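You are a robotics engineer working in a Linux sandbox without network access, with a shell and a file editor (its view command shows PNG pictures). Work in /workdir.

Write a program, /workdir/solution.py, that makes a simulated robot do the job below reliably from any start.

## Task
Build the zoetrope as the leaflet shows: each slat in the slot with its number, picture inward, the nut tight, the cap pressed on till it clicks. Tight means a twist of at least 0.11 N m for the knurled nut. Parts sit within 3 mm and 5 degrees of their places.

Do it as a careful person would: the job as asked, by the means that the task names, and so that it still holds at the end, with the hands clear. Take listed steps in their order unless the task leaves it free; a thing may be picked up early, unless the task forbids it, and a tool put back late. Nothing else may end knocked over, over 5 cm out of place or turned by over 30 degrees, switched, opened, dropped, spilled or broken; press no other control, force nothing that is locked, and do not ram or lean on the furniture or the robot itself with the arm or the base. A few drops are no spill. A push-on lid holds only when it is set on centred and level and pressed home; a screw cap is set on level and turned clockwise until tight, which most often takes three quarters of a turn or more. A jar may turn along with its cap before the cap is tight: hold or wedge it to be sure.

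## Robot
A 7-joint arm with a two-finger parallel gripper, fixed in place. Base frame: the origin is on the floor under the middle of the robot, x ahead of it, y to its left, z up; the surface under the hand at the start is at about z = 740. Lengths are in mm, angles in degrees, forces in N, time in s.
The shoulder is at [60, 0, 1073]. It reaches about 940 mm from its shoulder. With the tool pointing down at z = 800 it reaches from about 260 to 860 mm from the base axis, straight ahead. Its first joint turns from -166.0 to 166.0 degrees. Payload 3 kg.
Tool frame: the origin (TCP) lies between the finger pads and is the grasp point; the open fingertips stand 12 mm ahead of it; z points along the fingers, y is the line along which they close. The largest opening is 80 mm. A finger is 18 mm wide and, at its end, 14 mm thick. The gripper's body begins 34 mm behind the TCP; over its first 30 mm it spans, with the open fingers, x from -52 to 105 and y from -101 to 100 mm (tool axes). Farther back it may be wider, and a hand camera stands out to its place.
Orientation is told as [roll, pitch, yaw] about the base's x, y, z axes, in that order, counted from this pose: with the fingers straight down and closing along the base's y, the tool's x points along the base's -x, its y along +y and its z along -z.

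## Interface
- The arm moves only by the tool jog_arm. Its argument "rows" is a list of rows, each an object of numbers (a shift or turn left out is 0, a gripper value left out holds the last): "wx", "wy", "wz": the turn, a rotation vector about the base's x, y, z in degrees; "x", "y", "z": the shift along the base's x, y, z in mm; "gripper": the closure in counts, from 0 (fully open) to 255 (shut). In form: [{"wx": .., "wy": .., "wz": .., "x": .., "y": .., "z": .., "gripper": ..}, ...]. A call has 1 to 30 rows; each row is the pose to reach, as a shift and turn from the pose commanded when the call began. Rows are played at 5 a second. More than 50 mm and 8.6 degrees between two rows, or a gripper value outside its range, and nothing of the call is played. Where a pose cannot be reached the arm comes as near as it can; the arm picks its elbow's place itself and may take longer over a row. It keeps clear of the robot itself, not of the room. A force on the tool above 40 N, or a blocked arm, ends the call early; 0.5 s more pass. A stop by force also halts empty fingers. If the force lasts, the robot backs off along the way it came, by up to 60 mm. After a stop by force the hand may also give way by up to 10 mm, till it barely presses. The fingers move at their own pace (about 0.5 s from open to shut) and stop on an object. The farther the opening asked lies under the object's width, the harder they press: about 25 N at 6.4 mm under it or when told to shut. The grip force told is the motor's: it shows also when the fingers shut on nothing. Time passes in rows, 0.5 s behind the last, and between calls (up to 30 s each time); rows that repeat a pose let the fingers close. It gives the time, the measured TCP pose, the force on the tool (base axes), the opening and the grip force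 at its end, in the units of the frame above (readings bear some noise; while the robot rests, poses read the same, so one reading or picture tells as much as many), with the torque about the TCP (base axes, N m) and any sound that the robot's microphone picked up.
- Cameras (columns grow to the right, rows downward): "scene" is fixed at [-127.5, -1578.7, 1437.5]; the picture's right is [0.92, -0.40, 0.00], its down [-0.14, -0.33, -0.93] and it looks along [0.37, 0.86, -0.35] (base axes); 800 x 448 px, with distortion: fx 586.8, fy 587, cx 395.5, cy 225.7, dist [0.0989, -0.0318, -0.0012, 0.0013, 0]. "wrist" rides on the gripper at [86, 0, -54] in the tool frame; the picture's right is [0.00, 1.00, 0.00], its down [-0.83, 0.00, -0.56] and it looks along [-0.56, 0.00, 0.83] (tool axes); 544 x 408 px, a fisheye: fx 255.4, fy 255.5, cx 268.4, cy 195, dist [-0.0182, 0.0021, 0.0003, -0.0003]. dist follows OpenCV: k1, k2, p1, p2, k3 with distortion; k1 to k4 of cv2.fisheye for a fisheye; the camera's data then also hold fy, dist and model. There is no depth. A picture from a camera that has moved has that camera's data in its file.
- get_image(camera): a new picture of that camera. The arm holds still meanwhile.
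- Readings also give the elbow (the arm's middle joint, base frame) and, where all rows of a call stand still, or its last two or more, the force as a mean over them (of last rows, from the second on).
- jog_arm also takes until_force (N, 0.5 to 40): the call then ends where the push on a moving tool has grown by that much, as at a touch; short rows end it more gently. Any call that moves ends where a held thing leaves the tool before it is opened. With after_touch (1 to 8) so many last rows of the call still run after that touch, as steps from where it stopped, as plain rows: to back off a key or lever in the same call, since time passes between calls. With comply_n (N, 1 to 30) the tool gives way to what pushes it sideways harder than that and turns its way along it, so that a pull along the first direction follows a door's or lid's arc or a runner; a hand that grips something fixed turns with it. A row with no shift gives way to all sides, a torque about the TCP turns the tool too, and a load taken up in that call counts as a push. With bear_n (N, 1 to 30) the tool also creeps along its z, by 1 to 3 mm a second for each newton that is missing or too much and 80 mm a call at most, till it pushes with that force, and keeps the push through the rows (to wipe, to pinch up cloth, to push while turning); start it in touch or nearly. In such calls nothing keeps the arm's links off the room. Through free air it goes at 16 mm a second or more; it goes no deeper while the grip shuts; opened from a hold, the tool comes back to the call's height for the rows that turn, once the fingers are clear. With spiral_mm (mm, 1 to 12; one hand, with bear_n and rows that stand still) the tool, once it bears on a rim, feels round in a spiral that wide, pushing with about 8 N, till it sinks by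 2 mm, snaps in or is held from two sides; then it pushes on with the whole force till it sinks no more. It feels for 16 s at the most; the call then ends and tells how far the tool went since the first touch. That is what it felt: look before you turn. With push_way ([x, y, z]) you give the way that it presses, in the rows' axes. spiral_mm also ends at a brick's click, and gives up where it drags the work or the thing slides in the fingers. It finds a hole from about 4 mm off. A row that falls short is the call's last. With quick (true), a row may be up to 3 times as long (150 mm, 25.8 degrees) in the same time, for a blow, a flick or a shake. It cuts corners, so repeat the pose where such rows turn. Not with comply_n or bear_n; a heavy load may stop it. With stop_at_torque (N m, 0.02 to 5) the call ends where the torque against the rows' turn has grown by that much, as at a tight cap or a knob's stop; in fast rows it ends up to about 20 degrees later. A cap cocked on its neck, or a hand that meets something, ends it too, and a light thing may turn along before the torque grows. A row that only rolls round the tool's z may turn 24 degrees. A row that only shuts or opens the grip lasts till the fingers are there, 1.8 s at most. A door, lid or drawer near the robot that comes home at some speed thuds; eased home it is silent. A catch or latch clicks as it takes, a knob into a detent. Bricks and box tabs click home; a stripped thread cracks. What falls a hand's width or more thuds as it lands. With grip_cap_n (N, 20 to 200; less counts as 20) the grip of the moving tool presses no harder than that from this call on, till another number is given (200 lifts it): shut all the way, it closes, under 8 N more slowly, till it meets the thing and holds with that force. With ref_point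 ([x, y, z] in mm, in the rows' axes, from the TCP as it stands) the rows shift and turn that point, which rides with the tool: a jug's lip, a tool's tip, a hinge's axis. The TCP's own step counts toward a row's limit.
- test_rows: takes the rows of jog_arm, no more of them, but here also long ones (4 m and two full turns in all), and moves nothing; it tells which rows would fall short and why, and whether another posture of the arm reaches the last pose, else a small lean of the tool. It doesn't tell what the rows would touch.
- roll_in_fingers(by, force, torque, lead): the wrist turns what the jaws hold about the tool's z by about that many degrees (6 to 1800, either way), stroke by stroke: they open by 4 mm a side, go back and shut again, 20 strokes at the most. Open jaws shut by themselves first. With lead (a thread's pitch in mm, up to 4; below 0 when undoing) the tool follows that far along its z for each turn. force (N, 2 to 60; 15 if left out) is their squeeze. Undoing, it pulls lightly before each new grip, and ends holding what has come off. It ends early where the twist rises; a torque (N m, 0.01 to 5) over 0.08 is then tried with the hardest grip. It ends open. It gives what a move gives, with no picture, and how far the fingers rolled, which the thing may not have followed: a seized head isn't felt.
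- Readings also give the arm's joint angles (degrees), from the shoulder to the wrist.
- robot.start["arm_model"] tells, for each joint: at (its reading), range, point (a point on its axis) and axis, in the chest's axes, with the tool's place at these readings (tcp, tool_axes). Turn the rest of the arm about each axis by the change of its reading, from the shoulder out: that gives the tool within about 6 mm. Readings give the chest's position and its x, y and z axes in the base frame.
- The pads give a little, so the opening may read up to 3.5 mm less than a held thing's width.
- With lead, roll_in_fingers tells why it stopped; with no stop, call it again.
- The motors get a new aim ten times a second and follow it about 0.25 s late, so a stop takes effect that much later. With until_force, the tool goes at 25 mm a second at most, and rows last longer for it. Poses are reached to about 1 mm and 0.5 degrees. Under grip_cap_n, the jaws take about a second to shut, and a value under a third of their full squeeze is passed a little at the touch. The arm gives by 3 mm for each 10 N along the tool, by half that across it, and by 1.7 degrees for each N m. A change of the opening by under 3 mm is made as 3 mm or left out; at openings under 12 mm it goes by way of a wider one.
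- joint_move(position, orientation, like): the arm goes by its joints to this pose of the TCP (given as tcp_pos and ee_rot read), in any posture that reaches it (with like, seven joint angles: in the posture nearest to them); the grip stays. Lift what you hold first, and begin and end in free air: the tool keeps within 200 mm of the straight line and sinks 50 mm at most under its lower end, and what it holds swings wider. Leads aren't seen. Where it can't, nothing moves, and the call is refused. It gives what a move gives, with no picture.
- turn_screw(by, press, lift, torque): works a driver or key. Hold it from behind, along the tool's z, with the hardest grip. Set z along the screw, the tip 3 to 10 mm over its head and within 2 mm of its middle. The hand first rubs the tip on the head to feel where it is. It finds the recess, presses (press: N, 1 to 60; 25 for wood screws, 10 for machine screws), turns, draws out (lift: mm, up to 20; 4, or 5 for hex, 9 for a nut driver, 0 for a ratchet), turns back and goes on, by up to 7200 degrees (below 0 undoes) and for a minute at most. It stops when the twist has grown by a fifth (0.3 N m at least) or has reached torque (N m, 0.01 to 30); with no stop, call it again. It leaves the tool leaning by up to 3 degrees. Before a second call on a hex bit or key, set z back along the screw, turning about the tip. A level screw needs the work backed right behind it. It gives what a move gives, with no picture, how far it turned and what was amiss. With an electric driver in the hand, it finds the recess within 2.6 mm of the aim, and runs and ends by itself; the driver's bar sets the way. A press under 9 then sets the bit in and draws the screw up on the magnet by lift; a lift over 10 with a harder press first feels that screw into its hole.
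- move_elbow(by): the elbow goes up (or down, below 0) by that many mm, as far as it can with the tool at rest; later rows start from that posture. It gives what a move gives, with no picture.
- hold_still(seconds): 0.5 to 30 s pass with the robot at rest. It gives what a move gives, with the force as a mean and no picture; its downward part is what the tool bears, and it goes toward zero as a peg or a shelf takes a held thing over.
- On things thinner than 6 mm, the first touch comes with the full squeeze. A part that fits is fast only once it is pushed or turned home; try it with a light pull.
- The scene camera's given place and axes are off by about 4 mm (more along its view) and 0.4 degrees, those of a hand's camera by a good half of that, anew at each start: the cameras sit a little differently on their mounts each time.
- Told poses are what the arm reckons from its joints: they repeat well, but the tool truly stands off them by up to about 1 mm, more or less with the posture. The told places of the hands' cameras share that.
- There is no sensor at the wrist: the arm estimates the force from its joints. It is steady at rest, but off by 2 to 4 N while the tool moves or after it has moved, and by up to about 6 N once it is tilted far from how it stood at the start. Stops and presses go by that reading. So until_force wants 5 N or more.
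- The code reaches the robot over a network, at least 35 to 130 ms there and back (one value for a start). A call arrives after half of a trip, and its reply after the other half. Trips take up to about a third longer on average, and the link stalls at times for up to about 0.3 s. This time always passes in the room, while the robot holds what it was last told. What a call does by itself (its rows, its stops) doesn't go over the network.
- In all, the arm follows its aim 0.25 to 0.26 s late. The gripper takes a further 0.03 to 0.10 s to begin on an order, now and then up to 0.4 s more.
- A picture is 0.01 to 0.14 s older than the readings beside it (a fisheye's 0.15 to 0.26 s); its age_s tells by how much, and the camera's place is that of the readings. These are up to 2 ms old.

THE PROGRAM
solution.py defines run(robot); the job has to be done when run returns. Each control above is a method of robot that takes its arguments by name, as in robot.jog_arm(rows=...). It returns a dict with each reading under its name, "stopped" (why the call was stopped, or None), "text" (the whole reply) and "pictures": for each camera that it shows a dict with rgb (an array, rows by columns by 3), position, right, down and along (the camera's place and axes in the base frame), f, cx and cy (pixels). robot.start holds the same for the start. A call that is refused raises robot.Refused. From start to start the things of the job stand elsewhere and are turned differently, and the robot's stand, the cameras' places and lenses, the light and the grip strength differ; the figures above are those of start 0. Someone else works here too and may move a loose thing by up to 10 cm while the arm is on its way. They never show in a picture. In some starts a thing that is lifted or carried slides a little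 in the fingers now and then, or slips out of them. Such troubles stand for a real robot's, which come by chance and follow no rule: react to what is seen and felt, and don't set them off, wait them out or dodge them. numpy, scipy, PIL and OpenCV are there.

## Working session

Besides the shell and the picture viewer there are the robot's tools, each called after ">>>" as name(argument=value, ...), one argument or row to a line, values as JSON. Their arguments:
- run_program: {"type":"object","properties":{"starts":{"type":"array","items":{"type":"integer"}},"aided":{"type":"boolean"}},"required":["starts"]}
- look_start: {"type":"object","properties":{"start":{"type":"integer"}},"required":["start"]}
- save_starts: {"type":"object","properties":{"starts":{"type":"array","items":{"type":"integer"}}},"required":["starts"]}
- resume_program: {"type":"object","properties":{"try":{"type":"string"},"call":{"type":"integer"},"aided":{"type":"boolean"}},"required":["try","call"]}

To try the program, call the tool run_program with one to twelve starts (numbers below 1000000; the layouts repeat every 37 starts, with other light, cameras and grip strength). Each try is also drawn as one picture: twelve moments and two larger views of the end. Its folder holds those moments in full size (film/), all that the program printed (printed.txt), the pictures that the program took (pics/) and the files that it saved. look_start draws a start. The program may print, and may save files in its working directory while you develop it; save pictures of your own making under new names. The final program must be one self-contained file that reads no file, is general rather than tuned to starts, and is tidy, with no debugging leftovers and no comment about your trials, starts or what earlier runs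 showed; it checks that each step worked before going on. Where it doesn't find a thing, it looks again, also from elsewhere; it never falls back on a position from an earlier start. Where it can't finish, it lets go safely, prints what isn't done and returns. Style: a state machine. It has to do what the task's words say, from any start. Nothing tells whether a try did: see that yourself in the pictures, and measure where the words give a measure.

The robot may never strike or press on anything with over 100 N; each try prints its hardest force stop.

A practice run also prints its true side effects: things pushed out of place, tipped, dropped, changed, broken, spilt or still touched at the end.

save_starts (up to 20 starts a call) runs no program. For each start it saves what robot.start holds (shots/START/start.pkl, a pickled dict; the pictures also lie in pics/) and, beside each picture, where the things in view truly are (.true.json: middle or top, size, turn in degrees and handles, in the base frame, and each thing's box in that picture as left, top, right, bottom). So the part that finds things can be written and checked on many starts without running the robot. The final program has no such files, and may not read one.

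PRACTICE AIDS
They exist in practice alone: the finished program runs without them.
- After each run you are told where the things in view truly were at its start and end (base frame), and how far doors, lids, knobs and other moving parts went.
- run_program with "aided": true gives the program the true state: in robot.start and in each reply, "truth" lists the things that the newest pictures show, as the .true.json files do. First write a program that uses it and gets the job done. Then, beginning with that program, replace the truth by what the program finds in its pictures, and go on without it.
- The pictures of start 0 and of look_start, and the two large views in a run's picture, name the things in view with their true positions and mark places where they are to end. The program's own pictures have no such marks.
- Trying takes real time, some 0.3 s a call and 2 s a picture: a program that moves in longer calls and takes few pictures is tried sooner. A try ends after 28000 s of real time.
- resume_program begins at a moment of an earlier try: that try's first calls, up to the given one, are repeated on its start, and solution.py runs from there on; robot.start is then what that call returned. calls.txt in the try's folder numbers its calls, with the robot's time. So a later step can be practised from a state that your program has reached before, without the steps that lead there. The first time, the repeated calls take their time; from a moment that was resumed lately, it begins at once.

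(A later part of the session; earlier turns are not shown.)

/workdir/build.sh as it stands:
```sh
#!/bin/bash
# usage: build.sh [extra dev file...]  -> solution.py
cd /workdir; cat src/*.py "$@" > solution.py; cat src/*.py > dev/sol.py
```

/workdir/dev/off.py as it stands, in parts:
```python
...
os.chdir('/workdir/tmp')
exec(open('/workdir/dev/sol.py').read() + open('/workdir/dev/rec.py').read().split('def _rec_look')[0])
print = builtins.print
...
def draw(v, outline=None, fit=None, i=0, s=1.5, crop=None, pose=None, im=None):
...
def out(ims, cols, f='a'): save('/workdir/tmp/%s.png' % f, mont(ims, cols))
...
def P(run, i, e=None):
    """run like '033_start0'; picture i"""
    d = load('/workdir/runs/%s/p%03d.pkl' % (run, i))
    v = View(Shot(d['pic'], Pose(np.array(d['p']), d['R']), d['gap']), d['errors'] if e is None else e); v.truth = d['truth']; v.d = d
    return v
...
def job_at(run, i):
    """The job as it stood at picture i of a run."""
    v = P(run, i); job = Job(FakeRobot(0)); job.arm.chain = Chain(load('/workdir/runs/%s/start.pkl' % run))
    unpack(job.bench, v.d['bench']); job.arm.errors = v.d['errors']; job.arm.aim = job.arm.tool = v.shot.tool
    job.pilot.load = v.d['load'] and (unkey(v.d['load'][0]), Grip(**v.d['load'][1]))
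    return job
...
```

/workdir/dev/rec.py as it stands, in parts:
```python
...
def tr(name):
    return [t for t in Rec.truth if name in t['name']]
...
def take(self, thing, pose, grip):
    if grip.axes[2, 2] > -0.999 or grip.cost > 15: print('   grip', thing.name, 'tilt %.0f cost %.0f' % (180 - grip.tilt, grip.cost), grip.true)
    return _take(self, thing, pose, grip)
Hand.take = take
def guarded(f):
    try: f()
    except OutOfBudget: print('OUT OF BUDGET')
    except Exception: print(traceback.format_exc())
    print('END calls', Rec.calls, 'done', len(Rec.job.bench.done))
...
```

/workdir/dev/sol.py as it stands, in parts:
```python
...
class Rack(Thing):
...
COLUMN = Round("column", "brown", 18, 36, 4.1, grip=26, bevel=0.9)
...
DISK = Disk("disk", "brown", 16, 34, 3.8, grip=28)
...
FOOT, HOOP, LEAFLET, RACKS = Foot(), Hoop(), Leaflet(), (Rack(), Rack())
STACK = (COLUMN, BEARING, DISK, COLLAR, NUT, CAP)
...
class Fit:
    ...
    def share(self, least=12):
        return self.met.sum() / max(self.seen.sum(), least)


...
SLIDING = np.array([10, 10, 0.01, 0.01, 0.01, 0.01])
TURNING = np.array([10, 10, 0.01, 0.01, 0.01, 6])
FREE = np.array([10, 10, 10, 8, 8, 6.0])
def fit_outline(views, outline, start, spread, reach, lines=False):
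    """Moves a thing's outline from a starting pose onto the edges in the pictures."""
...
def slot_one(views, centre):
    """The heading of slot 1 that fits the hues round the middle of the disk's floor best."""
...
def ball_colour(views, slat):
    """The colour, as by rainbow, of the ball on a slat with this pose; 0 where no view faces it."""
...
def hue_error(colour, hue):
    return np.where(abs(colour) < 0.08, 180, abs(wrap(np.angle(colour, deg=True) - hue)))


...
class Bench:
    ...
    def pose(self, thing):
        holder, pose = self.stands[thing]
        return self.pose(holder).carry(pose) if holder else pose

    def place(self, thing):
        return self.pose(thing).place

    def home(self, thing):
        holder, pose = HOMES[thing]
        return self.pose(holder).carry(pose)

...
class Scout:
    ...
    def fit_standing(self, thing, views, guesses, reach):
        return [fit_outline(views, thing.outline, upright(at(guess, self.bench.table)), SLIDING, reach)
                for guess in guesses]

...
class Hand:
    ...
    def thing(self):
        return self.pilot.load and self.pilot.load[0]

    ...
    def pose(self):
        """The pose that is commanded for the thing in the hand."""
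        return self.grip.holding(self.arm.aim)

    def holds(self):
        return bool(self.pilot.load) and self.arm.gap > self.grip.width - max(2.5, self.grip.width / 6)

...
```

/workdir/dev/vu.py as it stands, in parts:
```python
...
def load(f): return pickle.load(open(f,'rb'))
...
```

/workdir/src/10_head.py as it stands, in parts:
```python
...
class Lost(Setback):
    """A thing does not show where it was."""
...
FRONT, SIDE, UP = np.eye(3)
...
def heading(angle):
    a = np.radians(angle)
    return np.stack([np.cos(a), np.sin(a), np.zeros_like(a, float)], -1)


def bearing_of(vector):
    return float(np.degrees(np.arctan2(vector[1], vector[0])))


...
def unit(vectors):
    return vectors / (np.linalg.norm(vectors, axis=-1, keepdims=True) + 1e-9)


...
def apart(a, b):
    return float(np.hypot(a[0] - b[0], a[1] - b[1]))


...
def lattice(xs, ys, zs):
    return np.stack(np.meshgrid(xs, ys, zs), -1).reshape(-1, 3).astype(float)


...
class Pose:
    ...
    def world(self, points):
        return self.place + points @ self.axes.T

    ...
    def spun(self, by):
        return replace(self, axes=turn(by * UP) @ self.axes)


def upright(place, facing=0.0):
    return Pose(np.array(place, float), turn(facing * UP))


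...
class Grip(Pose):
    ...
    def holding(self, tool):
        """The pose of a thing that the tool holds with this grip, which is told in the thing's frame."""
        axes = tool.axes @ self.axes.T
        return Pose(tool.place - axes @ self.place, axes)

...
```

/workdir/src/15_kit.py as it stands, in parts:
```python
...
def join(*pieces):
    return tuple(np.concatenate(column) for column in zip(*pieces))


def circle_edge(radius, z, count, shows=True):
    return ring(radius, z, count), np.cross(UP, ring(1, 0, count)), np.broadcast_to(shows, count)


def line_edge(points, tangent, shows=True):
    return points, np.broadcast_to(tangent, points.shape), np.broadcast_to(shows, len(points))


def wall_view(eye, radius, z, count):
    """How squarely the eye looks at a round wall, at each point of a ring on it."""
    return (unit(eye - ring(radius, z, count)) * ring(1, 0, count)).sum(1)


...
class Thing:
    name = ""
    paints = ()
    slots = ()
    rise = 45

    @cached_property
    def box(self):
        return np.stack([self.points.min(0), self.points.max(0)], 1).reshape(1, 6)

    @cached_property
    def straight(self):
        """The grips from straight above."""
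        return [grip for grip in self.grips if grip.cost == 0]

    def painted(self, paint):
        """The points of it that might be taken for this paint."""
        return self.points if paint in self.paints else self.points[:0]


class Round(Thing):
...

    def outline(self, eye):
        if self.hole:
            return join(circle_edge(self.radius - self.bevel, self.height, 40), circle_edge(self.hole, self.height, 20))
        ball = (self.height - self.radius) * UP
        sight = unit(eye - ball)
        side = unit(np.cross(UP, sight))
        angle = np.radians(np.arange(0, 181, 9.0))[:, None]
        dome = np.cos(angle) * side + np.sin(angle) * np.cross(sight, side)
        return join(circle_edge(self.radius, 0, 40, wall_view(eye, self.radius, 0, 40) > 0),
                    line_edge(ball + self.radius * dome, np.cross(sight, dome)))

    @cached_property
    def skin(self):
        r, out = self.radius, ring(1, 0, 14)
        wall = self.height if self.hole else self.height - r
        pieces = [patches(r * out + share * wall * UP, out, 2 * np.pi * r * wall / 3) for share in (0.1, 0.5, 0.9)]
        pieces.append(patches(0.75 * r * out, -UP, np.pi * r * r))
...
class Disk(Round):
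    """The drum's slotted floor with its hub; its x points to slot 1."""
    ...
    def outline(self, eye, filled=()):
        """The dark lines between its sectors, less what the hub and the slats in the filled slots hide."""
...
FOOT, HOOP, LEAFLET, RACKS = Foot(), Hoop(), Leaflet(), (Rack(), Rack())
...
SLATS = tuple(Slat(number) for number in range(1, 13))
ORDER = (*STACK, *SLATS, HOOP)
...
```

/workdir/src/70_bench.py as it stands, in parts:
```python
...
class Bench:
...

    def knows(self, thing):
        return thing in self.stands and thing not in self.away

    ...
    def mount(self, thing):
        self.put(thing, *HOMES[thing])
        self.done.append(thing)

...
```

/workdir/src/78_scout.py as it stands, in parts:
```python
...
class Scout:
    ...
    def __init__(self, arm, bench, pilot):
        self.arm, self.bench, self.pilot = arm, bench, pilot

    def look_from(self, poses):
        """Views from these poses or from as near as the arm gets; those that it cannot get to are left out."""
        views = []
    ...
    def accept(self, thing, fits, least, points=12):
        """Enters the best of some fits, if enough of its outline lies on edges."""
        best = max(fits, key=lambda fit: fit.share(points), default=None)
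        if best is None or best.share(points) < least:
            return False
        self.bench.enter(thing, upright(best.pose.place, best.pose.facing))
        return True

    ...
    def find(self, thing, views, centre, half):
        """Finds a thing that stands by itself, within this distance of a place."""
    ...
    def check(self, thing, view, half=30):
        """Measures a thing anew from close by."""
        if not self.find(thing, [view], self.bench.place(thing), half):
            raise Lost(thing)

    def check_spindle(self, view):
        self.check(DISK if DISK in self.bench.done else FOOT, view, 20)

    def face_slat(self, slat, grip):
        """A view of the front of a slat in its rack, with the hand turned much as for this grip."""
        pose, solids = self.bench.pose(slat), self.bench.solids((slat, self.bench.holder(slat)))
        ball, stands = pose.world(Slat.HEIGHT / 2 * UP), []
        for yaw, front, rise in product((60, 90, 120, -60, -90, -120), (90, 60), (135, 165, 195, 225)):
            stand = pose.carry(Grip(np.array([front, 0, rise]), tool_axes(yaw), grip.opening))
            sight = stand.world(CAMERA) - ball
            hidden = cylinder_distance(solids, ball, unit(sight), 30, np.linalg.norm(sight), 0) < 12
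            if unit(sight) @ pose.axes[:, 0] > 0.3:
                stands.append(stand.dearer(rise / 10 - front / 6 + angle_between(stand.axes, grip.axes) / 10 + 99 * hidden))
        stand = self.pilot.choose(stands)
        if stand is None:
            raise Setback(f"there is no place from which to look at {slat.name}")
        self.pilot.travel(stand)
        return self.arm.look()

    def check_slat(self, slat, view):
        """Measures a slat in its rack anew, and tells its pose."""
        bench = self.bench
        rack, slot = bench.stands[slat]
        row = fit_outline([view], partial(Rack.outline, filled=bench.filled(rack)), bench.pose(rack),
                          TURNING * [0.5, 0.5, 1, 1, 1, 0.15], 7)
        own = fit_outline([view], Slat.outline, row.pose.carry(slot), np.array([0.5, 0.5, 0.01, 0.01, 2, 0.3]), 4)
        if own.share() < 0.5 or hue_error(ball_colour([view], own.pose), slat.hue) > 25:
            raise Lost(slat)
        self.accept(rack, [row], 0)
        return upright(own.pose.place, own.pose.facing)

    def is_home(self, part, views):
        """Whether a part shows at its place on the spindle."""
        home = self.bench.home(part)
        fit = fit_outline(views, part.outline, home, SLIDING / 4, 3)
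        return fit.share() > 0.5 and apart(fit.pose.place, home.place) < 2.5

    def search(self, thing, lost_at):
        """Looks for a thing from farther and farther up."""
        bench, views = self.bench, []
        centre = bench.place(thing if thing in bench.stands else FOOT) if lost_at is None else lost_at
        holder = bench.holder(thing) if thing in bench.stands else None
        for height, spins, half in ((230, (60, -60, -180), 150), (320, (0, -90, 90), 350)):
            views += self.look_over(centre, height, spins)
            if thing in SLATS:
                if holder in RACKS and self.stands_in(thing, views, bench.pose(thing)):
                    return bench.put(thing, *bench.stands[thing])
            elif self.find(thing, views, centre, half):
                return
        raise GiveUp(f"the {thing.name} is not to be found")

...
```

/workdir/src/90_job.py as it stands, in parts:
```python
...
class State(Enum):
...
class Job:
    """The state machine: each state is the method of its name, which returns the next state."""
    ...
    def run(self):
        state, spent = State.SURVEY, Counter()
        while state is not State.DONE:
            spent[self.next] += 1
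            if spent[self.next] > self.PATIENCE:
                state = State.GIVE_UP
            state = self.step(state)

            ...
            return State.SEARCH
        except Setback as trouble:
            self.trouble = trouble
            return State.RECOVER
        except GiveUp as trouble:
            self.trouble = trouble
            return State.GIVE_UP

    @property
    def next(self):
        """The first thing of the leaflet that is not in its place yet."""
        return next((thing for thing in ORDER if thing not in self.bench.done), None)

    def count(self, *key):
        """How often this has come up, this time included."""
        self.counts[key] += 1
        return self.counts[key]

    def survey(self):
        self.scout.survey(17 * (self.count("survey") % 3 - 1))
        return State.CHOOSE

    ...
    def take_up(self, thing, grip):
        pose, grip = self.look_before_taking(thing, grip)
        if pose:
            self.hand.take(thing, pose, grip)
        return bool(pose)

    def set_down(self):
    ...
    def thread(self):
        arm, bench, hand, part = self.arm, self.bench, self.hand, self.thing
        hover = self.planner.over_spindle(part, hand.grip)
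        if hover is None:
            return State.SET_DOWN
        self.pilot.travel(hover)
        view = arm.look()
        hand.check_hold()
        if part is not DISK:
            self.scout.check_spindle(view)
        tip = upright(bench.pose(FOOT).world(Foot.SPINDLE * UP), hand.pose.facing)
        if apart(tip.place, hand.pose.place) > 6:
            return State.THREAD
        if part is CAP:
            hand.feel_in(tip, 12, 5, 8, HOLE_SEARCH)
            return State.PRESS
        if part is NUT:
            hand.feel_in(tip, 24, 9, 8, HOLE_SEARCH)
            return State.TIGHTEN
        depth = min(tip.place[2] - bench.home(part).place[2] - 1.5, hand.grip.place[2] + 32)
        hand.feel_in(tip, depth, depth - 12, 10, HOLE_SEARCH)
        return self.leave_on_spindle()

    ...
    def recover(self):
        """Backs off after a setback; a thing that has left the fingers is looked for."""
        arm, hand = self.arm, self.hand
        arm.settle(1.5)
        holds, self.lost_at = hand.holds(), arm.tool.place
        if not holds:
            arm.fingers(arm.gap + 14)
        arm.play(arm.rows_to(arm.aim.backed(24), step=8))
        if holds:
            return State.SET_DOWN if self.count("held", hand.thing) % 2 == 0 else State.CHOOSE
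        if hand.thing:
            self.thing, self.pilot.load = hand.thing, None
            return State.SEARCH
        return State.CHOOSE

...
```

>>> run_program(
  starts=[0,4,9,21],
  aided=true,
)

```text
start 0: the program ran to its end; ended at 171 s after 118 calls; force stops 0; side effects: none; picture: runs/038_start0/film.png
truly, at the start (base frame, mm): iron foot middle [463.0, 12.0, 809.0], turned 15.0 degrees; wooden column middle [498.0, 369.0, 758.0], turned -89.0 degrees; thrust bearing middle [677.0, 202.0, 745.0], turned 76.0 degrees; slotted drum disk middle [396.0, 229.0, 757.0], turned -88.0 degrees; nylon collar middle [635.0, -464.0, 744.0], turned -85.0 degrees; picture slat middle [554.0, -214.0, 794.0], turned -84.0 degrees; picture slat middle [565.0, 363.0, 794.0], turned -90.0 degrees; picture slat middle [564.0, -317.0, 794.0], turned -84.0 degrees; picture slat middle [565.0, 259.0, 794.0], turned -90.0 degrees; picture slat middle [565.0, 155.0, 794.0], turned -90.0 degrees; picture slat middle [575.0, -421.0, 794.0], turned -84.0 degrees; picture slat middle [565.0, 415.0, 794.0], turned -90.0 degrees; picture slat middle [559.0, -266.0, 794.0], turned -84.0 degrees; picture slat middle [565.0, 207.0, 794.0], turned -90.0 degrees; picture slat middle [570.0, -369.0, 794.0], turned -84.0 degrees; picture slat middle [565.0, 311.0, 794.0], turned -90.0 degrees
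truly, at the end (base frame, mm): iron foot middle [463.0, 12.0, 809.0], turned 15.0 degrees; wooden column middle [501.0, 331.0, 758.0], turned -174.0 degrees; thrust bearing middle [677.0, 202.0, 745.0], turned 76.0 degrees; slotted drum disk middle [396.0, 229.0, 757.0], turned -88.0 degrees; nylon collar middle [635.0, -464.0, 744.0], turned -85.0 degrees; picture slat middle [554.0, -214.0, 794.0], turned -84.0 degrees; picture slat middle [565.0, 363.0, 794.0], turned -90.0 degrees; picture slat middle [564.0, -317.0, 794.0], turned -84.0 degrees; picture slat middle [565.0, 259.0, 794.0], turned -90.0 degrees; picture slat middle [565.0, 155.0, 794.0], turned -90.0 degrees; picture slat middle [575.0, -421.0, 794.0], turned -84.0 degrees; picture slat middle [565.0, 415.0, 794.0], turned -90.0 degrees; picture slat middle [559.0, -266.0, 794.0], turned -84.0 degrees; picture slat middle [565.0, 207.0, 794.0], turned -90.0 degrees; picture slat middle [570.0, -369.0, 794.0], turned -84.0 degrees; picture slat middle [565.0, 311.0, 794.0], turned -90.0 degrees

start 4: the program ran to its end; ended at 269 s after 181 calls; force stops 0; side effects: none; picture: runs/038_start4/film.png
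truly, at the start (base frame, mm): iron foot middle [178.0, 470.0, 809.0], turned -151.0 degrees; wooden column middle [-50.0, 750.0, 758.0], turned -15.0 degrees; thrust bearing middle [86.0, 380.0, 745.0], turned 71.0 degrees; slotted drum disk middle [11.0, 612.0, 757.0], turned -45.0 degrees; nylon collar middle [666.0, 318.0, 744.0], turned 159.0 degrees; picture slat middle [393.0, 456.0, 794.0], turned -47.0 degrees; picture slat middle [60.0, 821.0, 794.0], turned -39.0 degrees; picture slat middle [464.0, 380.0, 794.0], turned -47.0 degrees; picture slat middle [141.0, 756.0, 794.0], turned -39.0 degrees; picture slat middle [221.0, 690.0, 794.0], turned -39.0 degrees; picture slat middle [535.0, 304.0, 794.0], turned -47.0 degrees; picture slat middle [19.0, 854.0, 794.0], turned -39.0 degrees; picture slat middle [428.0, 418.0, 794.0], turned -47.0 degrees; picture slat middle [181.0, 723.0, 794.0], turned -39.0 degrees; picture slat middle [499.0, 342.0, 794.0], turned -47.0 degrees; picture slat middle [100.0, 789.0, 794.0], turned -39.0 degrees
truly, at the end (base frame, mm): iron foot middle [178.0, 470.0, 809.0], turned -151.0 degrees; slotted drum disk middle [178.0, 470.0, 825.0], turned -45.0 degrees; nylon collar middle [666.0, 318.0, 744.0], turned 159.0 degrees; picture slat middle [393.0, 456.0, 794.0], turned -47.0 degrees; picture slat middle [60.0, 821.0, 794.0], turned -39.0 degrees; picture slat middle [464.0, 380.0, 794.0], turned -47.0 degrees; picture slat middle [141.0, 756.0, 794.0], turned -39.0 degrees; picture slat middle [221.0, 690.0, 794.0], turned -39.0 degrees; picture slat middle [535.0, 304.0, 794.0], turned -47.0 degrees; picture slat middle [19.0, 854.0, 794.0], turned -39.0 degrees; picture slat middle [428.0, 418.0, 794.0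], turned -47.0 degrees; picture slat middle [181.0, 723.0, 794.0], turned -39.0 degrees; picture slat middle [499.0, 342.0, 794.0], turned -47.0 degrees; picture slat middle [100.0, 789.0, 794.0], turned -39.0 degrees; picture slat middle [357.0, 494.0, 794.0], turned -47.0 degrees; rim hoop middle [342.0, 238.0, 747.0], turned -171.0 degrees

start 9: the program ran to its end; ended at 1385 s after 874 calls; force stops 0; side effects: none; picture: runs/038_start9/film.png
truly, at the start (base frame, mm): iron foot middle [436.0, 422.0, 809.0], turned -51.0 degrees; wooden column middle [-6.0, 646.0, 758.0], turned -36.0 degrees; thrust bearing middle [118.0, 690.0, 745.0], turned 112.0 degrees; slotted drum disk middle [227.0, 545.0, 757.0], turned 75.0 degrees; picture slat middle [617.0, 440.0, 794.0], turned -43.0 degrees; picture slat middle [259.0, 799.0, 794.0], turned -45.0 degrees; picture slat middle [693.0, 368.0, 794.0], turned -43.0 degrees; picture slat middle [332.0, 725.0, 794.0], turned -45.0 degrees; picture slat middle [406.0, 652.0, 794.0], turned -45.0 degrees; picture slat middle [768.0, 297.0, 794.0], turned -43.0 degrees; picture slat middle [222.0, 836.0, 794.0], turned -45.0 degrees; picture slat middle [655.0, 404.0, 794.0], turned -43.0 degrees; picture slat middle [369.0, 688.0, 794.0], turned -45.0 degrees; picture slat middle [731.0, 333.0, 794.0], turned -43.0 degrees; picture slat middle [296.0, 762.0, 794.0], turned -45.0 degrees; picture slat middle [579.0, 475.0, 794.0], turned -43.0 degrees
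truly, at the end (base frame, mm): iron foot middle [436.0, 423.0, 809.0], turned -53.0 degrees; wooden column middle [437.0, 423.0, 780.0], turned 67.0 degrees; slotted drum disk middle [437.0, 423.0, 825.0], turned 89.0 degrees; nylon collar middle [437.0, 423.0, 846.0], turned -150.0 degrees; picture slat middle [349.0, 424.0, 862.0], turned 89.0 degrees; picture slat middle [361.0, 468.0, 862.0], turned 59.0 degrees; picture slat middle [394.0, 500.0, 862.0], turned 29.0 degrees; picture slat middle [438.0, 511.0, 862.0], turned -1.0 degrees; picture slat middle [513.0, 466.0, 862.0], turned -61.0 degrees; picture slat middle [524.0, 422.0, 862.0], turned -91.0 degrees; picture slat middle [512.0, 378.0, 862.0], turned -121.0 degrees; picture slat middle [480.0, 346.0, 862.0], turned -151.0 degrees; picture slat middle [436.0, 335.0, 862.0], turned 179.0 degrees; picture slat middle [392.0, 348.0, 862.0], turned 149.0 degrees; picture slat middle [360.0, 380.0, 862.0], turned 119.0 degrees; rim hoop middle [576.0, 203.0, 747.0], turned 39.0 degrees

start 21: the program ran to its end; ended at 184 s after 128 calls; force stops 0; side effects: none; picture: runs/038_start21/film.png
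truly, at the start (base frame, mm): iron foot middle [268.0, -390.0, 809.0], turned -129.0 degrees; wooden column middle [497.0, 29.0, 758.0], turned 10.0 degrees; thrust bearing middle [538.0, -61.0, 745.0], turned -61.0 degrees; slotted drum disk middle [429.0, -206.0, 757.0], turned 43.0 degrees; nylon collar middle [287.0, -541.0, 744.0], turned 130.0 degrees; picture slat middle [134.0, -627.0, 794.0], turned -136.0 degrees; picture slat middle [643.0, -220.0, 794.0], turned -135.0 degrees; picture slat middle [59.0, -700.0, 794.0], turned -136.0 degrees; picture slat middle [569.0, -293.0, 794.0], turned -135.0 degrees; picture slat middle [495.0, -366.0, 794.0], turned -135.0 degrees; picture slat middle [-15.0, -772.0, 794.0], turned -136.0 degrees; picture slat middle [680.0, -183.0, 794.0], turned -135.0 degrees; picture slat middle [97.0, -663.0, 794.0], turned -136.0 degrees; picture slat middle [532.0, -330.0, 794.0], turned -135.0 degrees; picture slat middle [22.0, -736.0, 794.0], turned -136.0 degrees; picture slat middle [606.0, -257.0, 794.0], turned -135.0 degrees
truly, at the end (base frame, mm): iron foot middle [268.0, -390.0, 809.0], turned -129.0 degrees; wooden column middle [268.0, -390.0, 780.0], turned 102.0 degrees; thrust bearing middle [538.0, -61.0, 745.0], turned -61.0 degrees; slotted drum disk middle [429.0, -206.0, 757.0], turned 43.0 degrees; nylon collar middle [287.0, -541.0, 744.0], turned 130.0 degrees; picture slat middle [134.0, -627.0, 794.0], turned -136.0 degrees; picture slat middle [643.0, -220.0, 794.0], turned -135.0 degrees; picture slat middle [59.0, -700.0, 794.0], turned -136.0 degrees; picture slat middle [569.0, -293.0, 794.0], turned -135.0 degrees; picture slat middle [495.0, -366.0, 794.0], turned -135.0 degrees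; picture slat middle [-15.0, -772.0, 794.0], turned -136.0 degrees; picture slat middle [680.0, -183.0, 794.0], turned -135.0 degrees; picture slat middle [97.0, -663.0, 794.0], turned -136.0 degrees; picture slat middle [532.0, -330.0, 794.0], turned -135.0 degrees; picture slat middle [22.0, -736.0, 794.0], turned -136.0 degrees; picture slat middle [606.0, -257.0, 794.0], turned -135.0 degrees
```

```bash
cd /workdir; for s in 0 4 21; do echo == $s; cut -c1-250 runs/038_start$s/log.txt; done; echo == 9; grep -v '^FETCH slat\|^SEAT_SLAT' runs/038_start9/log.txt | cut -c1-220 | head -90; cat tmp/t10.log
```

```text
== 0
SURVEY None t=0 p=0 c=0
   slow SURVEY 18
FETCH column t=94 p=22 c=80
   grip column tilt 0 cost 24 True
THREAD column t=126 p=23 c=91
   ! 92 jog_arm t=127 [497.7, 368.9, 919.6] 0.0 stopped in row 5: the held thing left the tool; the commanded pose is now the measured one ['heard: thud'] 
  TROUBLE a move ended early: stopped in row 5: the held thing left the tool; the commanded pose is now the measured one
RECOVER column t=127 p=23 c=92
  TROUBLE a move ended early: stopped in row 5: the held thing left the tool; the commanded pose is now the measured one
SEARCH column t=132 p=23 c=95
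  TROUBLE the column is not to be found
GIVE_UP column t=169 p=29 c=116
Stopped, as the column is not to be found. Not done: column, bearing, disk, collar, nut, cap, slat 1, slat 2, slat 3, slat 4, slat 5, slat 6, slat 7, slat 8, slat 9, slat 10, slat 11, slat 12, hoop
END calls 118 done 0
== 4
SURVEY None t=0 p=0 c=0
   slow SURVEY 18
FETCH column t=91 p=21 c=77
  TROUBLE the column is not where it was
SEARCH column t=113 p=22 c=83
FETCH column t=133 p=25 c=94
   grip column tilt 24 cost 40 True
THREAD column t=146 p=26 c=104
FETCH bearing t=167 p=28 c=116
THREAD bearing t=179 p=29 c=126
FETCH disk t=197 p=31 c=137
THREAD disk t=210 p=32 c=146
  TROUBLE the disk is not where it was
SEARCH disk t=232 p=34 c=158
  TROUBLE the disk is not to be found
GIVE_UP disk t=266 p=40 c=179
Stopped, as the disk is not to be found. Not done: disk, collar, nut, cap, slat 1, slat 2, slat 3, slat 4, slat 5, slat 6, slat 7, slat 8, slat 9, slat 10, slat 11, slat 12, hoop
END calls 181 done 2
== 21
SURVEY None t=0 p=0 c=0
   slow SURVEY 17
FETCH column t=89 p=21 c=76
FETCH column t=111 p=22 c=82
THREAD column t=123 p=23 c=92
  TROUBLE the column is not where it was
SEARCH column t=146 p=25 c=105
  TROUBLE the column is not to be found
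GIVE_UP column t=182 p=31 c=126
Stopped, as the column is not to be found. Not done: column, bearing, disk, collar, nut, cap, slat 1, slat 2, slat 3, slat 4, slat 5, slat 6, slat 7, slat 8, slat 9, slat 10, slat 11, slat 12, hoop
END calls 128 done 0
== 9
SURVEY None t=0 p=0 c=0
   slow SURVEY 18
FETCH column t=93 p=22 c=79
THREAD column t=124 p=23 c=90
FETCH bearing t=146 p=25 c=102
THREAD bearing t=160 p=26 c=112
FETCH disk t=179 p=28 c=123
THREAD disk t=190 p=29 c=132
FETCH collar t=211 p=31 c=144
THREAD collar t=226 p=32 c=154
FETCH nut t=243 p=34 c=165
THREAD nut t=257 p=35 c=175
   sink 18.4 of 24.0 [437.  422.8 876.4] [0.1, 1.2, 0.4]
TIGHTEN nut t=270 p=36 c=182
   ! 185 roll_in_fingers t=414 [435.9, 422.4, 867.3] 42.5 the twist at the wrist rose to the torque asked for [] 
FETCH cap t=425 p=37 c=196
THREAD cap t=438 p=38 c=206
   sink 7.4 of 12.0 [437.  422.9 876.4] [-0.8, 0.3, 0.4]
PRESS cap t=449 p=39 c=213
   ! 222 jog_arm t=460 [436.6, 423.9, 883.9] 17.0  ['heard: snap'] 
SHIFT_RACK slat 12 t=464 p=40 c=227
   grip slat 2 tilt 16 cost 22 True
   grip slat 7 tilt 38 cost 90 True
   grip slat 12 tilt 45 cost 102 True
STRAIGHTEN hoop t=921 p=77 c=569
   leans [ 0.5 -0.2 -4.2  3.8 -0.3  0.9  4.   0.   3.7 -1.5  3.7 -0.5] p 79
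STRAIGHTEN hoop t=982 p=79 c=611
   leans [-0.2 -0.5  0.  -4.   0.2  0.2  0.   0.   3.8 -0.5  3.6 -0.5] p 81
STRAIGHTEN hoop t=1020 p=81 c=639
   leans [-0.5 -0.5 -0.2  0.   0.2  0.1  0.   0.  -4.  -0.5 -4.2 -0.7] p 83
STRAIGHTEN hoop t=1055 p=83 c=660
   leans [-0.2 -0.5  0.   0.   0.1  0.2 -0.2  0.  -0.2 -0.8 -1.2 -0.5] p 85
FETCH hoop t=1070 p=85 c=668
SEAT_HOOP hoop t=1084 p=86 c=678
  TROUBLE the disk is not where it was
SEARCH disk t=1091 p=87 c=684
SEAT_HOOP hoop t=1108 p=90 c=694
  TROUBLE the disk is not where it was
SEARCH disk t=1112 p=91 c=698
SEAT_HOOP hoop t=1130 p=94 c=708
  TROUBLE the disk is not where it was
SEARCH disk t=1133 p=95 c=712
SEAT_HOOP hoop t=1151 p=98 c=722
  TROUBLE the disk is not where it was
SEARCH disk t=1154 p=99 c=726
SEAT_HOOP hoop t=1172 p=102 c=736
  TROUBLE the disk is not where it was
SEARCH disk t=1175 p=103 c=740
SEAT_HOOP hoop t=1193 p=106 c=750
  TROUBLE the disk is not where it was
SEARCH disk t=1197 p=107 c=754
SEAT_HOOP hoop t=1215 p=110 c=764
  TROUBLE the disk is not where it was
SEARCH disk t=1218 p=111 c=768
SEAT_HOOP hoop t=1236 p=114 c=778
  TROUBLE the disk is not where it was
SEARCH disk t=1239 p=115 c=782
SEAT_HOOP hoop t=1257 p=118 c=792
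  TROUBLE the disk is not where it was
SEARCH disk t=1261 p=119 c=796
SEAT_HOOP hoop t=1279 p=122 c=806
  TROUBLE the disk is not where it was
SEARCH disk t=1282 p=123 c=810
SEAT_HOOP hoop t=1300 p=126 c=820
  TROUBLE the disk is not where it was
SEARCH disk t=1303 p=127 c=824
SEAT_HOOP hoop t=1321 p=130 c=834
  TROUBLE the disk is not where it was
SEARCH disk t=1325 p=131 c=838
SEAT_HOOP hoop t=1343 p=134 c=848
  TROUBLE the disk is not where it was
SEARCH disk t=1346 p=135 c=852
SEAT_HOOP hoop t=1364 p=138 c=862
  TROUBLE the disk is not where it was
GIVE_UP disk t=1367 p=139 c=866
Stopped, as the disk is not where it was. Not done: hoop
END calls 874 done 18
0 column[l0 c23] 8s
1 nut moved233 collar[l44 c86] slat 7 shift16 by s4 slat 2[l16 c20] slat 7[l48 c65 regrip] slat 7 moved112 33s
2 5s
3 bearing[l28 c88] collar moved171 14s
5 bearing[l16 c38] 4s
6 nut moved169 slat 12 shift30 by s3 slat 12[l22 c84] 79s
7 slat 12[l0 c19] 4s
8 5s
10 bearing[l16 c33] 5s
11 slat 12 shift16 by s3 slat 12[l22 c88] 11s
12 5s
13 4s
14 nut moved50 collar[l24 c73] 31s
15 collar[l0 c17] slat 5[l8 c24] slat 12[l0 c18] 7s
16 nut moved136 collar[l16 c31] turn-75@10 7s
17 2s
18 slat 5[l22 c71] 6s
19 cap moved31 slat 2[l16 c21] slat 7[l48 c67 regrip] slat 7 moved115 slat 12[l22 c69] 6s
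20 nut moved55 slat 12[l22 c55] 7s
22 bearing[l10 c25] 4s
23 nut moved82 7s
24 column[l32 c63] nut NOSHIFT nut NOGRIP cap moved32 nut NOSHIFT nut NONE slat 6[l16 c31] slat 12[l8 c25] 11s
26 4s
27 bearing[l24 c41] nut moved167 6s
28 5s
29 column shift16 by s4 column[l28 c83] 11s
30 collar[l10 c27] 4s
31 3s
32 slat 6 shift16 by s8 slat 6[l30 c107] slat 10[l16 c17] 4s
33 bearing[l24 c55] 6s
34 bearing[l0 c36] collar[l0 c32] 8s
35 cap moved71 slat 6[l16 c31] slat 12[l22 c76] 6s
```

```bash
cd /workdir/dev && cat > t13.py <<'EOF'
from off import *
ims = []
v = P('038_start21', 24); job = job_at('038_start21', 24); home = job.bench.home(COLUMN)
fit = fit_outline([v], COLUMN.outline, home, SLIDING / 4, 3); print(fit.share(), fit.pose.place - home.place); ims.append(draw(v, COLUMN.outline, fit, s=1.3))
v = P('038_start4', 21); job = job_at('038_start4', 21); print(job.bench.place(COLUMN), [t['centre'] for t in v.truth if 'column' in t['name']])
fit = job.scout.fit_standing(COLUMN, [v], [job.bench.place(COLUMN)], 5)[0]; print(fit.share(), fit.pose.place); ims.append(draw(v, COLUMN.outline, fit, s=1.3))
v = P('038_start9', 86); job = job_at('038_start9', 86); o = partial(DISK.outline, filled=DISK.slots)
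fit = fit_outline([v], o, job.bench.pose(DISK), TURNING, 7, lines=True); print(fit.share(30), fit.seen.sum(), fit.pose.place - job.bench.place(DISK), fit.pose.facing, job.bench.pose(DISK).facing, slot_one([v], fit.pose.world(6.2*UP))); ims.append(draw(v, o, fit, s=1.3))
v = P('038_start0', 24); ims.append(draw(v, s=1.3))
out(ims, 2)
EOF
python3 t13.py
```

```text
0.4166666666666667 [ 0.71 -0.05  0.  ]
[-47.78 749.55 739.1 ] [[-68.0, 844.0, 758.0]]
0.016666666666666666 [-47.69 748.06 739.1 ]
0.32926829268292684 82 [ 1.92 -2.52  0.  ] -178.70725380809841 179.08958191021495 206.0
```

View /workdir/tmp/a.png

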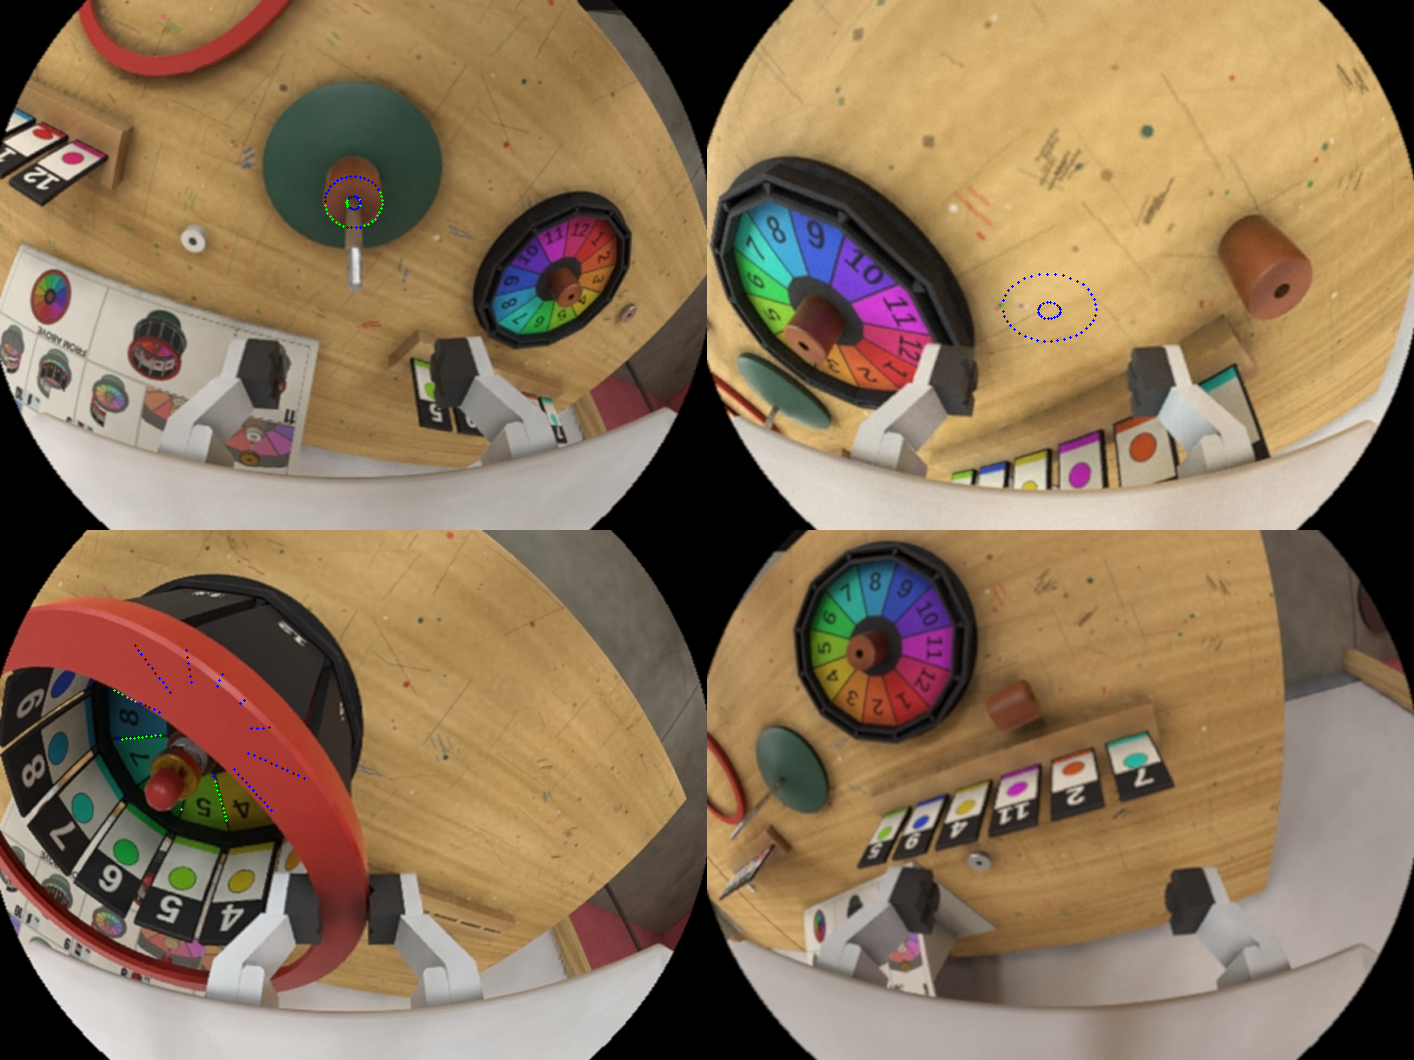

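```bash
cd /workdir/dev && cat > t13.py <<'EOF'
from off import *
for run, first in (('038_start9', (24, 27, 30, 33, 36, 39)), ('038_start4', (27, 30, 33)), ('038_start21', (24,))):
    for k, i in enumerate(first):
        v = P(run, i); job = job_at(run, i); line = run
        for part in STACK[k:k + 2]:
            if part is DISK: continue
            home = job.bench.home(part); fit = fit_outline([v], part.outline, home, SLIDING / 4, 3)
            line += '  %s %.2f off %.1f' % (part.name, fit.share(), apart(fit.pose.place, home.place))
        print(line)
ims = []
for i in (86, 90):
    v = P('038_start9', i); job = job_at('038_start9', i); o = partial(Rack.outline, filled=DISK.slots)
    fit = fit_outline([v], o, job.bench.pose(DISK), TURNING, 5); print(fit.share(30), fit.seen.sum(), fit.pose.place - job.bench.place(DISK), fit.pose.facing, job.bench.pose(DISK).facing); ims.append(draw(v, o, fit, s=1.3))
    pose = job.pilot.load[1].holding(v.shot.tool)
    fit = fit_outline([v], HOOP.outline, pose, FREE * [1, 1, 1, 0.6, 0.6, 0.001], 7); print('hoop', fit.share(40), fit.pose.place - pose.place, fit.pose.tilt, [(t['centre'], t.get('tilt')) for t in v.truth if 'hoop' in t['name']], fit.pose.world(7*UP)); ims.append(draw(v, HOOP.outline, fit, s=1.3))
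out(ims[:2] + [draw(P('038_start9', i), s=1.3) for i in (39, 78)], 2)
EOF
python3 t13.py
```

```text
038_start9  column 0.52 off 0.3  bearing 0.27 off 3.0
038_start9  bearing 0.72 off 0.8
038_start9  collar 0.32 off 2.2
038_start9  collar 0.72 off 0.5  nut 0.27 off 1.1
038_start9  nut 0.87 off 1.5  cap 0.21 off 2.5
038_start9  cap 0.90 off 1.4
038_start4  column 0.53 off 0.1  bearing 0.22 off 0.9
038_start4  bearing 0.75 off 0.8
038_start4  collar 0.23 off 1.7
038_start21  column 0.42 off 0.7  bearing 0.23 off 2.2
0.7159090909090909 264 [-0.51 -0.2   0.  ] 179.02993872901615 179.08958191021495
hoop 0.9146341463414634 [ 2.03  1.03 -2.11] 0.24376415439631555 [] [439.4  424.76 927.66]
0.5072463768115942 276 [ 1.89 -0.91 -0.  ] 179.12711064860227 179.11177178241348
hoop 0.7926829268292683 [-2.03 -0.49 -1.95] 0.6983163685380788 [] [435.31 422.74 927.97]
```

View /workdir/tmp/a.png

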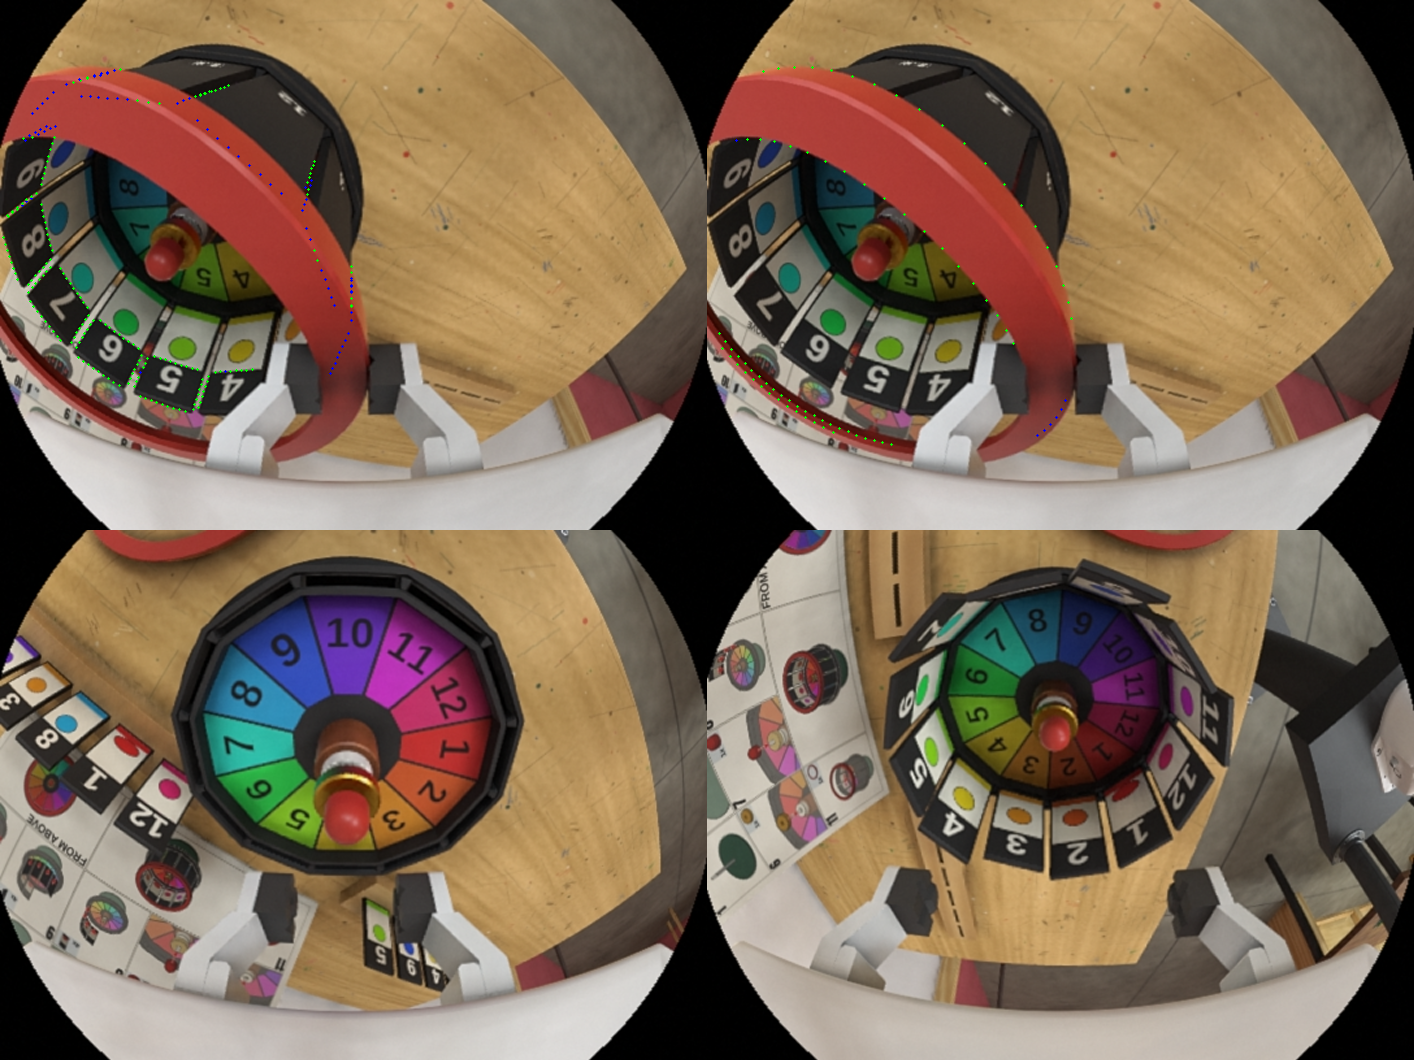

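```bash
cd /workdir && python3 - <<'EOF'
s = open('src/15_kit.py').read()
old = s[s.index('''    def outline(self, eye):
        if self.hole:'''):s.index('''    @cached_property
    def skin(self):''')]
new = '''    def outline(self, eye):
        r, h, side = self.radius, self.height, unit(np.cross(UP, eye))
        wall = wall_view(eye, r, 0, 40) > 0
        bottom = circle_edge(r - self.bevel, 0, 40, wall | (eye[2] < 0))
        if not self.hole:
            sight, angle = unit(eye - (h - r) * UP), np.radians(np.arange(0, 181, 9.0))[:, None]
            dome = np.cos(angle) * side + np.sin(angle) * np.cross(sight, side)
            return join(bottom, line_edge((h - r) * UP + r * dome, np.cross(sight, dome)))
        top = circle_edge(r - self.bevel, h, 40, wall | (eye[2] > h)), circle_edge(self.hole, h, 20, eye[2] > h)
        if h < 2 * r:
            return join(*top)
        graze = np.degrees(np.arccos(r / max(r, np.hypot(*eye[:2]))))
        walls = (r * heading(bearing_of(eye) + by) + lattice(0, 0, np.arange(4, h - 3, 4)) for by in (graze, -graze))
        return join(*top, bottom, *(line_edge(points, UP, wall.any()) for points in walls))

'''
s = s.replace(old, new)
open('src/15_kit.py', 'w').write(s)

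s = open('src/78_scout.py').read()
s = s.replace('''        self.arm, self.bench, self.pilot = arm, bench, pilot

    def look_from''', '''        self.arm, self.bench, self.pilot = arm, bench, pilot
        self.just_found = None

    def look_from''')
s = s.replace('''        """Measures a thing anew from close by."""
        if not self.find(thing, [view], self.bench.place(thing), half):
''', '''        """Measures a thing anew from close by; one that a search has just found may fail to show in one view."""
        if not self.find(thing, [view], self.bench.place(thing), half) and thing is not self.just_found:
''')
s = s.replace('''    def face_slat(self''', '''    def check_drum(self, view):
        """Sees by the heads of its slats that the full drum stands where it stood."""
        drum = self.bench.pose(DISK)
        fit = fit_outline([view], partial(Rack.outline, filled=DISK.slots), drum, TURNING, 5)
        if (fit.share(30) < 0.3 or apart(fit.pose.place, drum.place) > 4) and DISK is not self.just_found:
            raise Lost(DISK)

    def face_slat(self''')
s = s.replace('''        if own.share() < 0.5 or hue_error(ball_colour([view], own.pose), slat.hue) > 25:
            raise Lost(slat)
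        self.accept(rack, [row], 0)
        return upright(own.pose.place, own.pose.facing)
''', '''        if own.share() > 0.5 and hue_error(ball_colour([view], own.pose), slat.hue) < 25:
            self.accept(rack, [row], 0)
            return upright(own.pose.place, own.pose.facing)
        if slat is self.just_found:
            return bench.pose(slat)
        raise Lost(slat)
''')
s = s.replace('''        home = self.bench.home(part)
        fit = fit_outline(views, part.outline, home, SLIDING / 4, 3)
''', '''        home = self.bench.home(part)
        if part is DISK:
            fit = fit_outline(views, DISK.outline, home.spun(slot_one(views, home.world(Disk.FLOOR * UP))), TURNING, 5, True)
        else:
            fit = fit_outline(views, part.outline, home, SLIDING / 4, 3)
''')
s = s.replace('''            if thing in SLATS:
                if holder in RACKS and''', '''            self.just_found = thing
            if thing is self.bench.next and thing in STACK[:4] and self.is_home(thing, views):
                return bench.mount(thing)
            if thing in SLATS:
                if holder in RACKS and''')
open('src/78_scout.py', 'w').write(s)

s = open('src/70_bench.py').read()
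s = s.replace('''    def knows(self, thing):''', '''    @property
    def next(self):
        """The first thing of the leaflet that is not in its place yet."""
        return next((thing for thing in ORDER if thing not in self.done), None)

    def knows(self, thing):''')
open('src/70_bench.py', 'w').write(s)

s = open('src/90_job.py').read()
s = s.replace('''    @property
    def next(self):
        """The first thing of the leaflet that is not in its place yet."""
        return next((thing for thing in ORDER if thing not in self.bench.done), None)

''', '')
s = s.replace('self.next', 'self.bench.next')
s = s.replace('''            self.scout.check_spindle(view)
            fit = fit_outline([view], HOOP''', '''            self.scout.check_drum(view)
            fit = fit_outline([view], HOOP''')
s = s.replace('''        holds, self.lost_at = hand.holds(), arm.tool.place
''', '''        holds, self.lost_at, self.scout.just_found = hand.holds(), arm.tool.place, None
''')
s = s.replace('''            self.hand.take(thing, pose, grip)
''', '''            self.hand.take(thing, pose, grip)
            self.scout.just_found = None
''')
open('src/90_job.py', 'w').write(s)

s = open('dev/rec.py').read()
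s = s.replace('''def guarded(f):''', '''_gu = Job.give_up
def gu(self):
    # dev: go on past a slat that is lost, to see more of the job
    if self.thing in SLATS and self.thing not in self.bench.done and not self.hand.thing and self.count('skip') < 4:
        print('   SKIP', self.thing.name, [(t['centre'], t['yaw'], t['tilt']) for t in tr('slat') if t.get('tilt', 0) > 5])
        self.bench.done.append(self.thing); self.bench.away.add(self.thing); return State.CHOOSE
    return _gu(self)
Job.give_up = gu
def guarded(f):''')
open('dev/rec.py', 'w').write(s)
EOF
./build.sh dev/rec.py && cd dev && python3 t13.py | head -10
```

```text
038_start9  column 0.69 off 0.5  bearing 0.27 off 3.0
038_start9  bearing 0.72 off 0.8
038_start9  collar 0.32 off 2.2
038_start9  collar 0.72 off 0.5  nut 0.27 off 1.1
038_start9  nut 0.87 off 1.5  cap 0.21 off 2.6
038_start9  cap 0.90 off 1.3
038_start4  column 0.76 off 1.3  bearing 0.22 off 0.9
038_start4  bearing 0.75 off 0.8
038_start4  collar 0.23 off 1.7
038_start21  column 0.69 off 0.7  bearing 0.23 off 2.2
```

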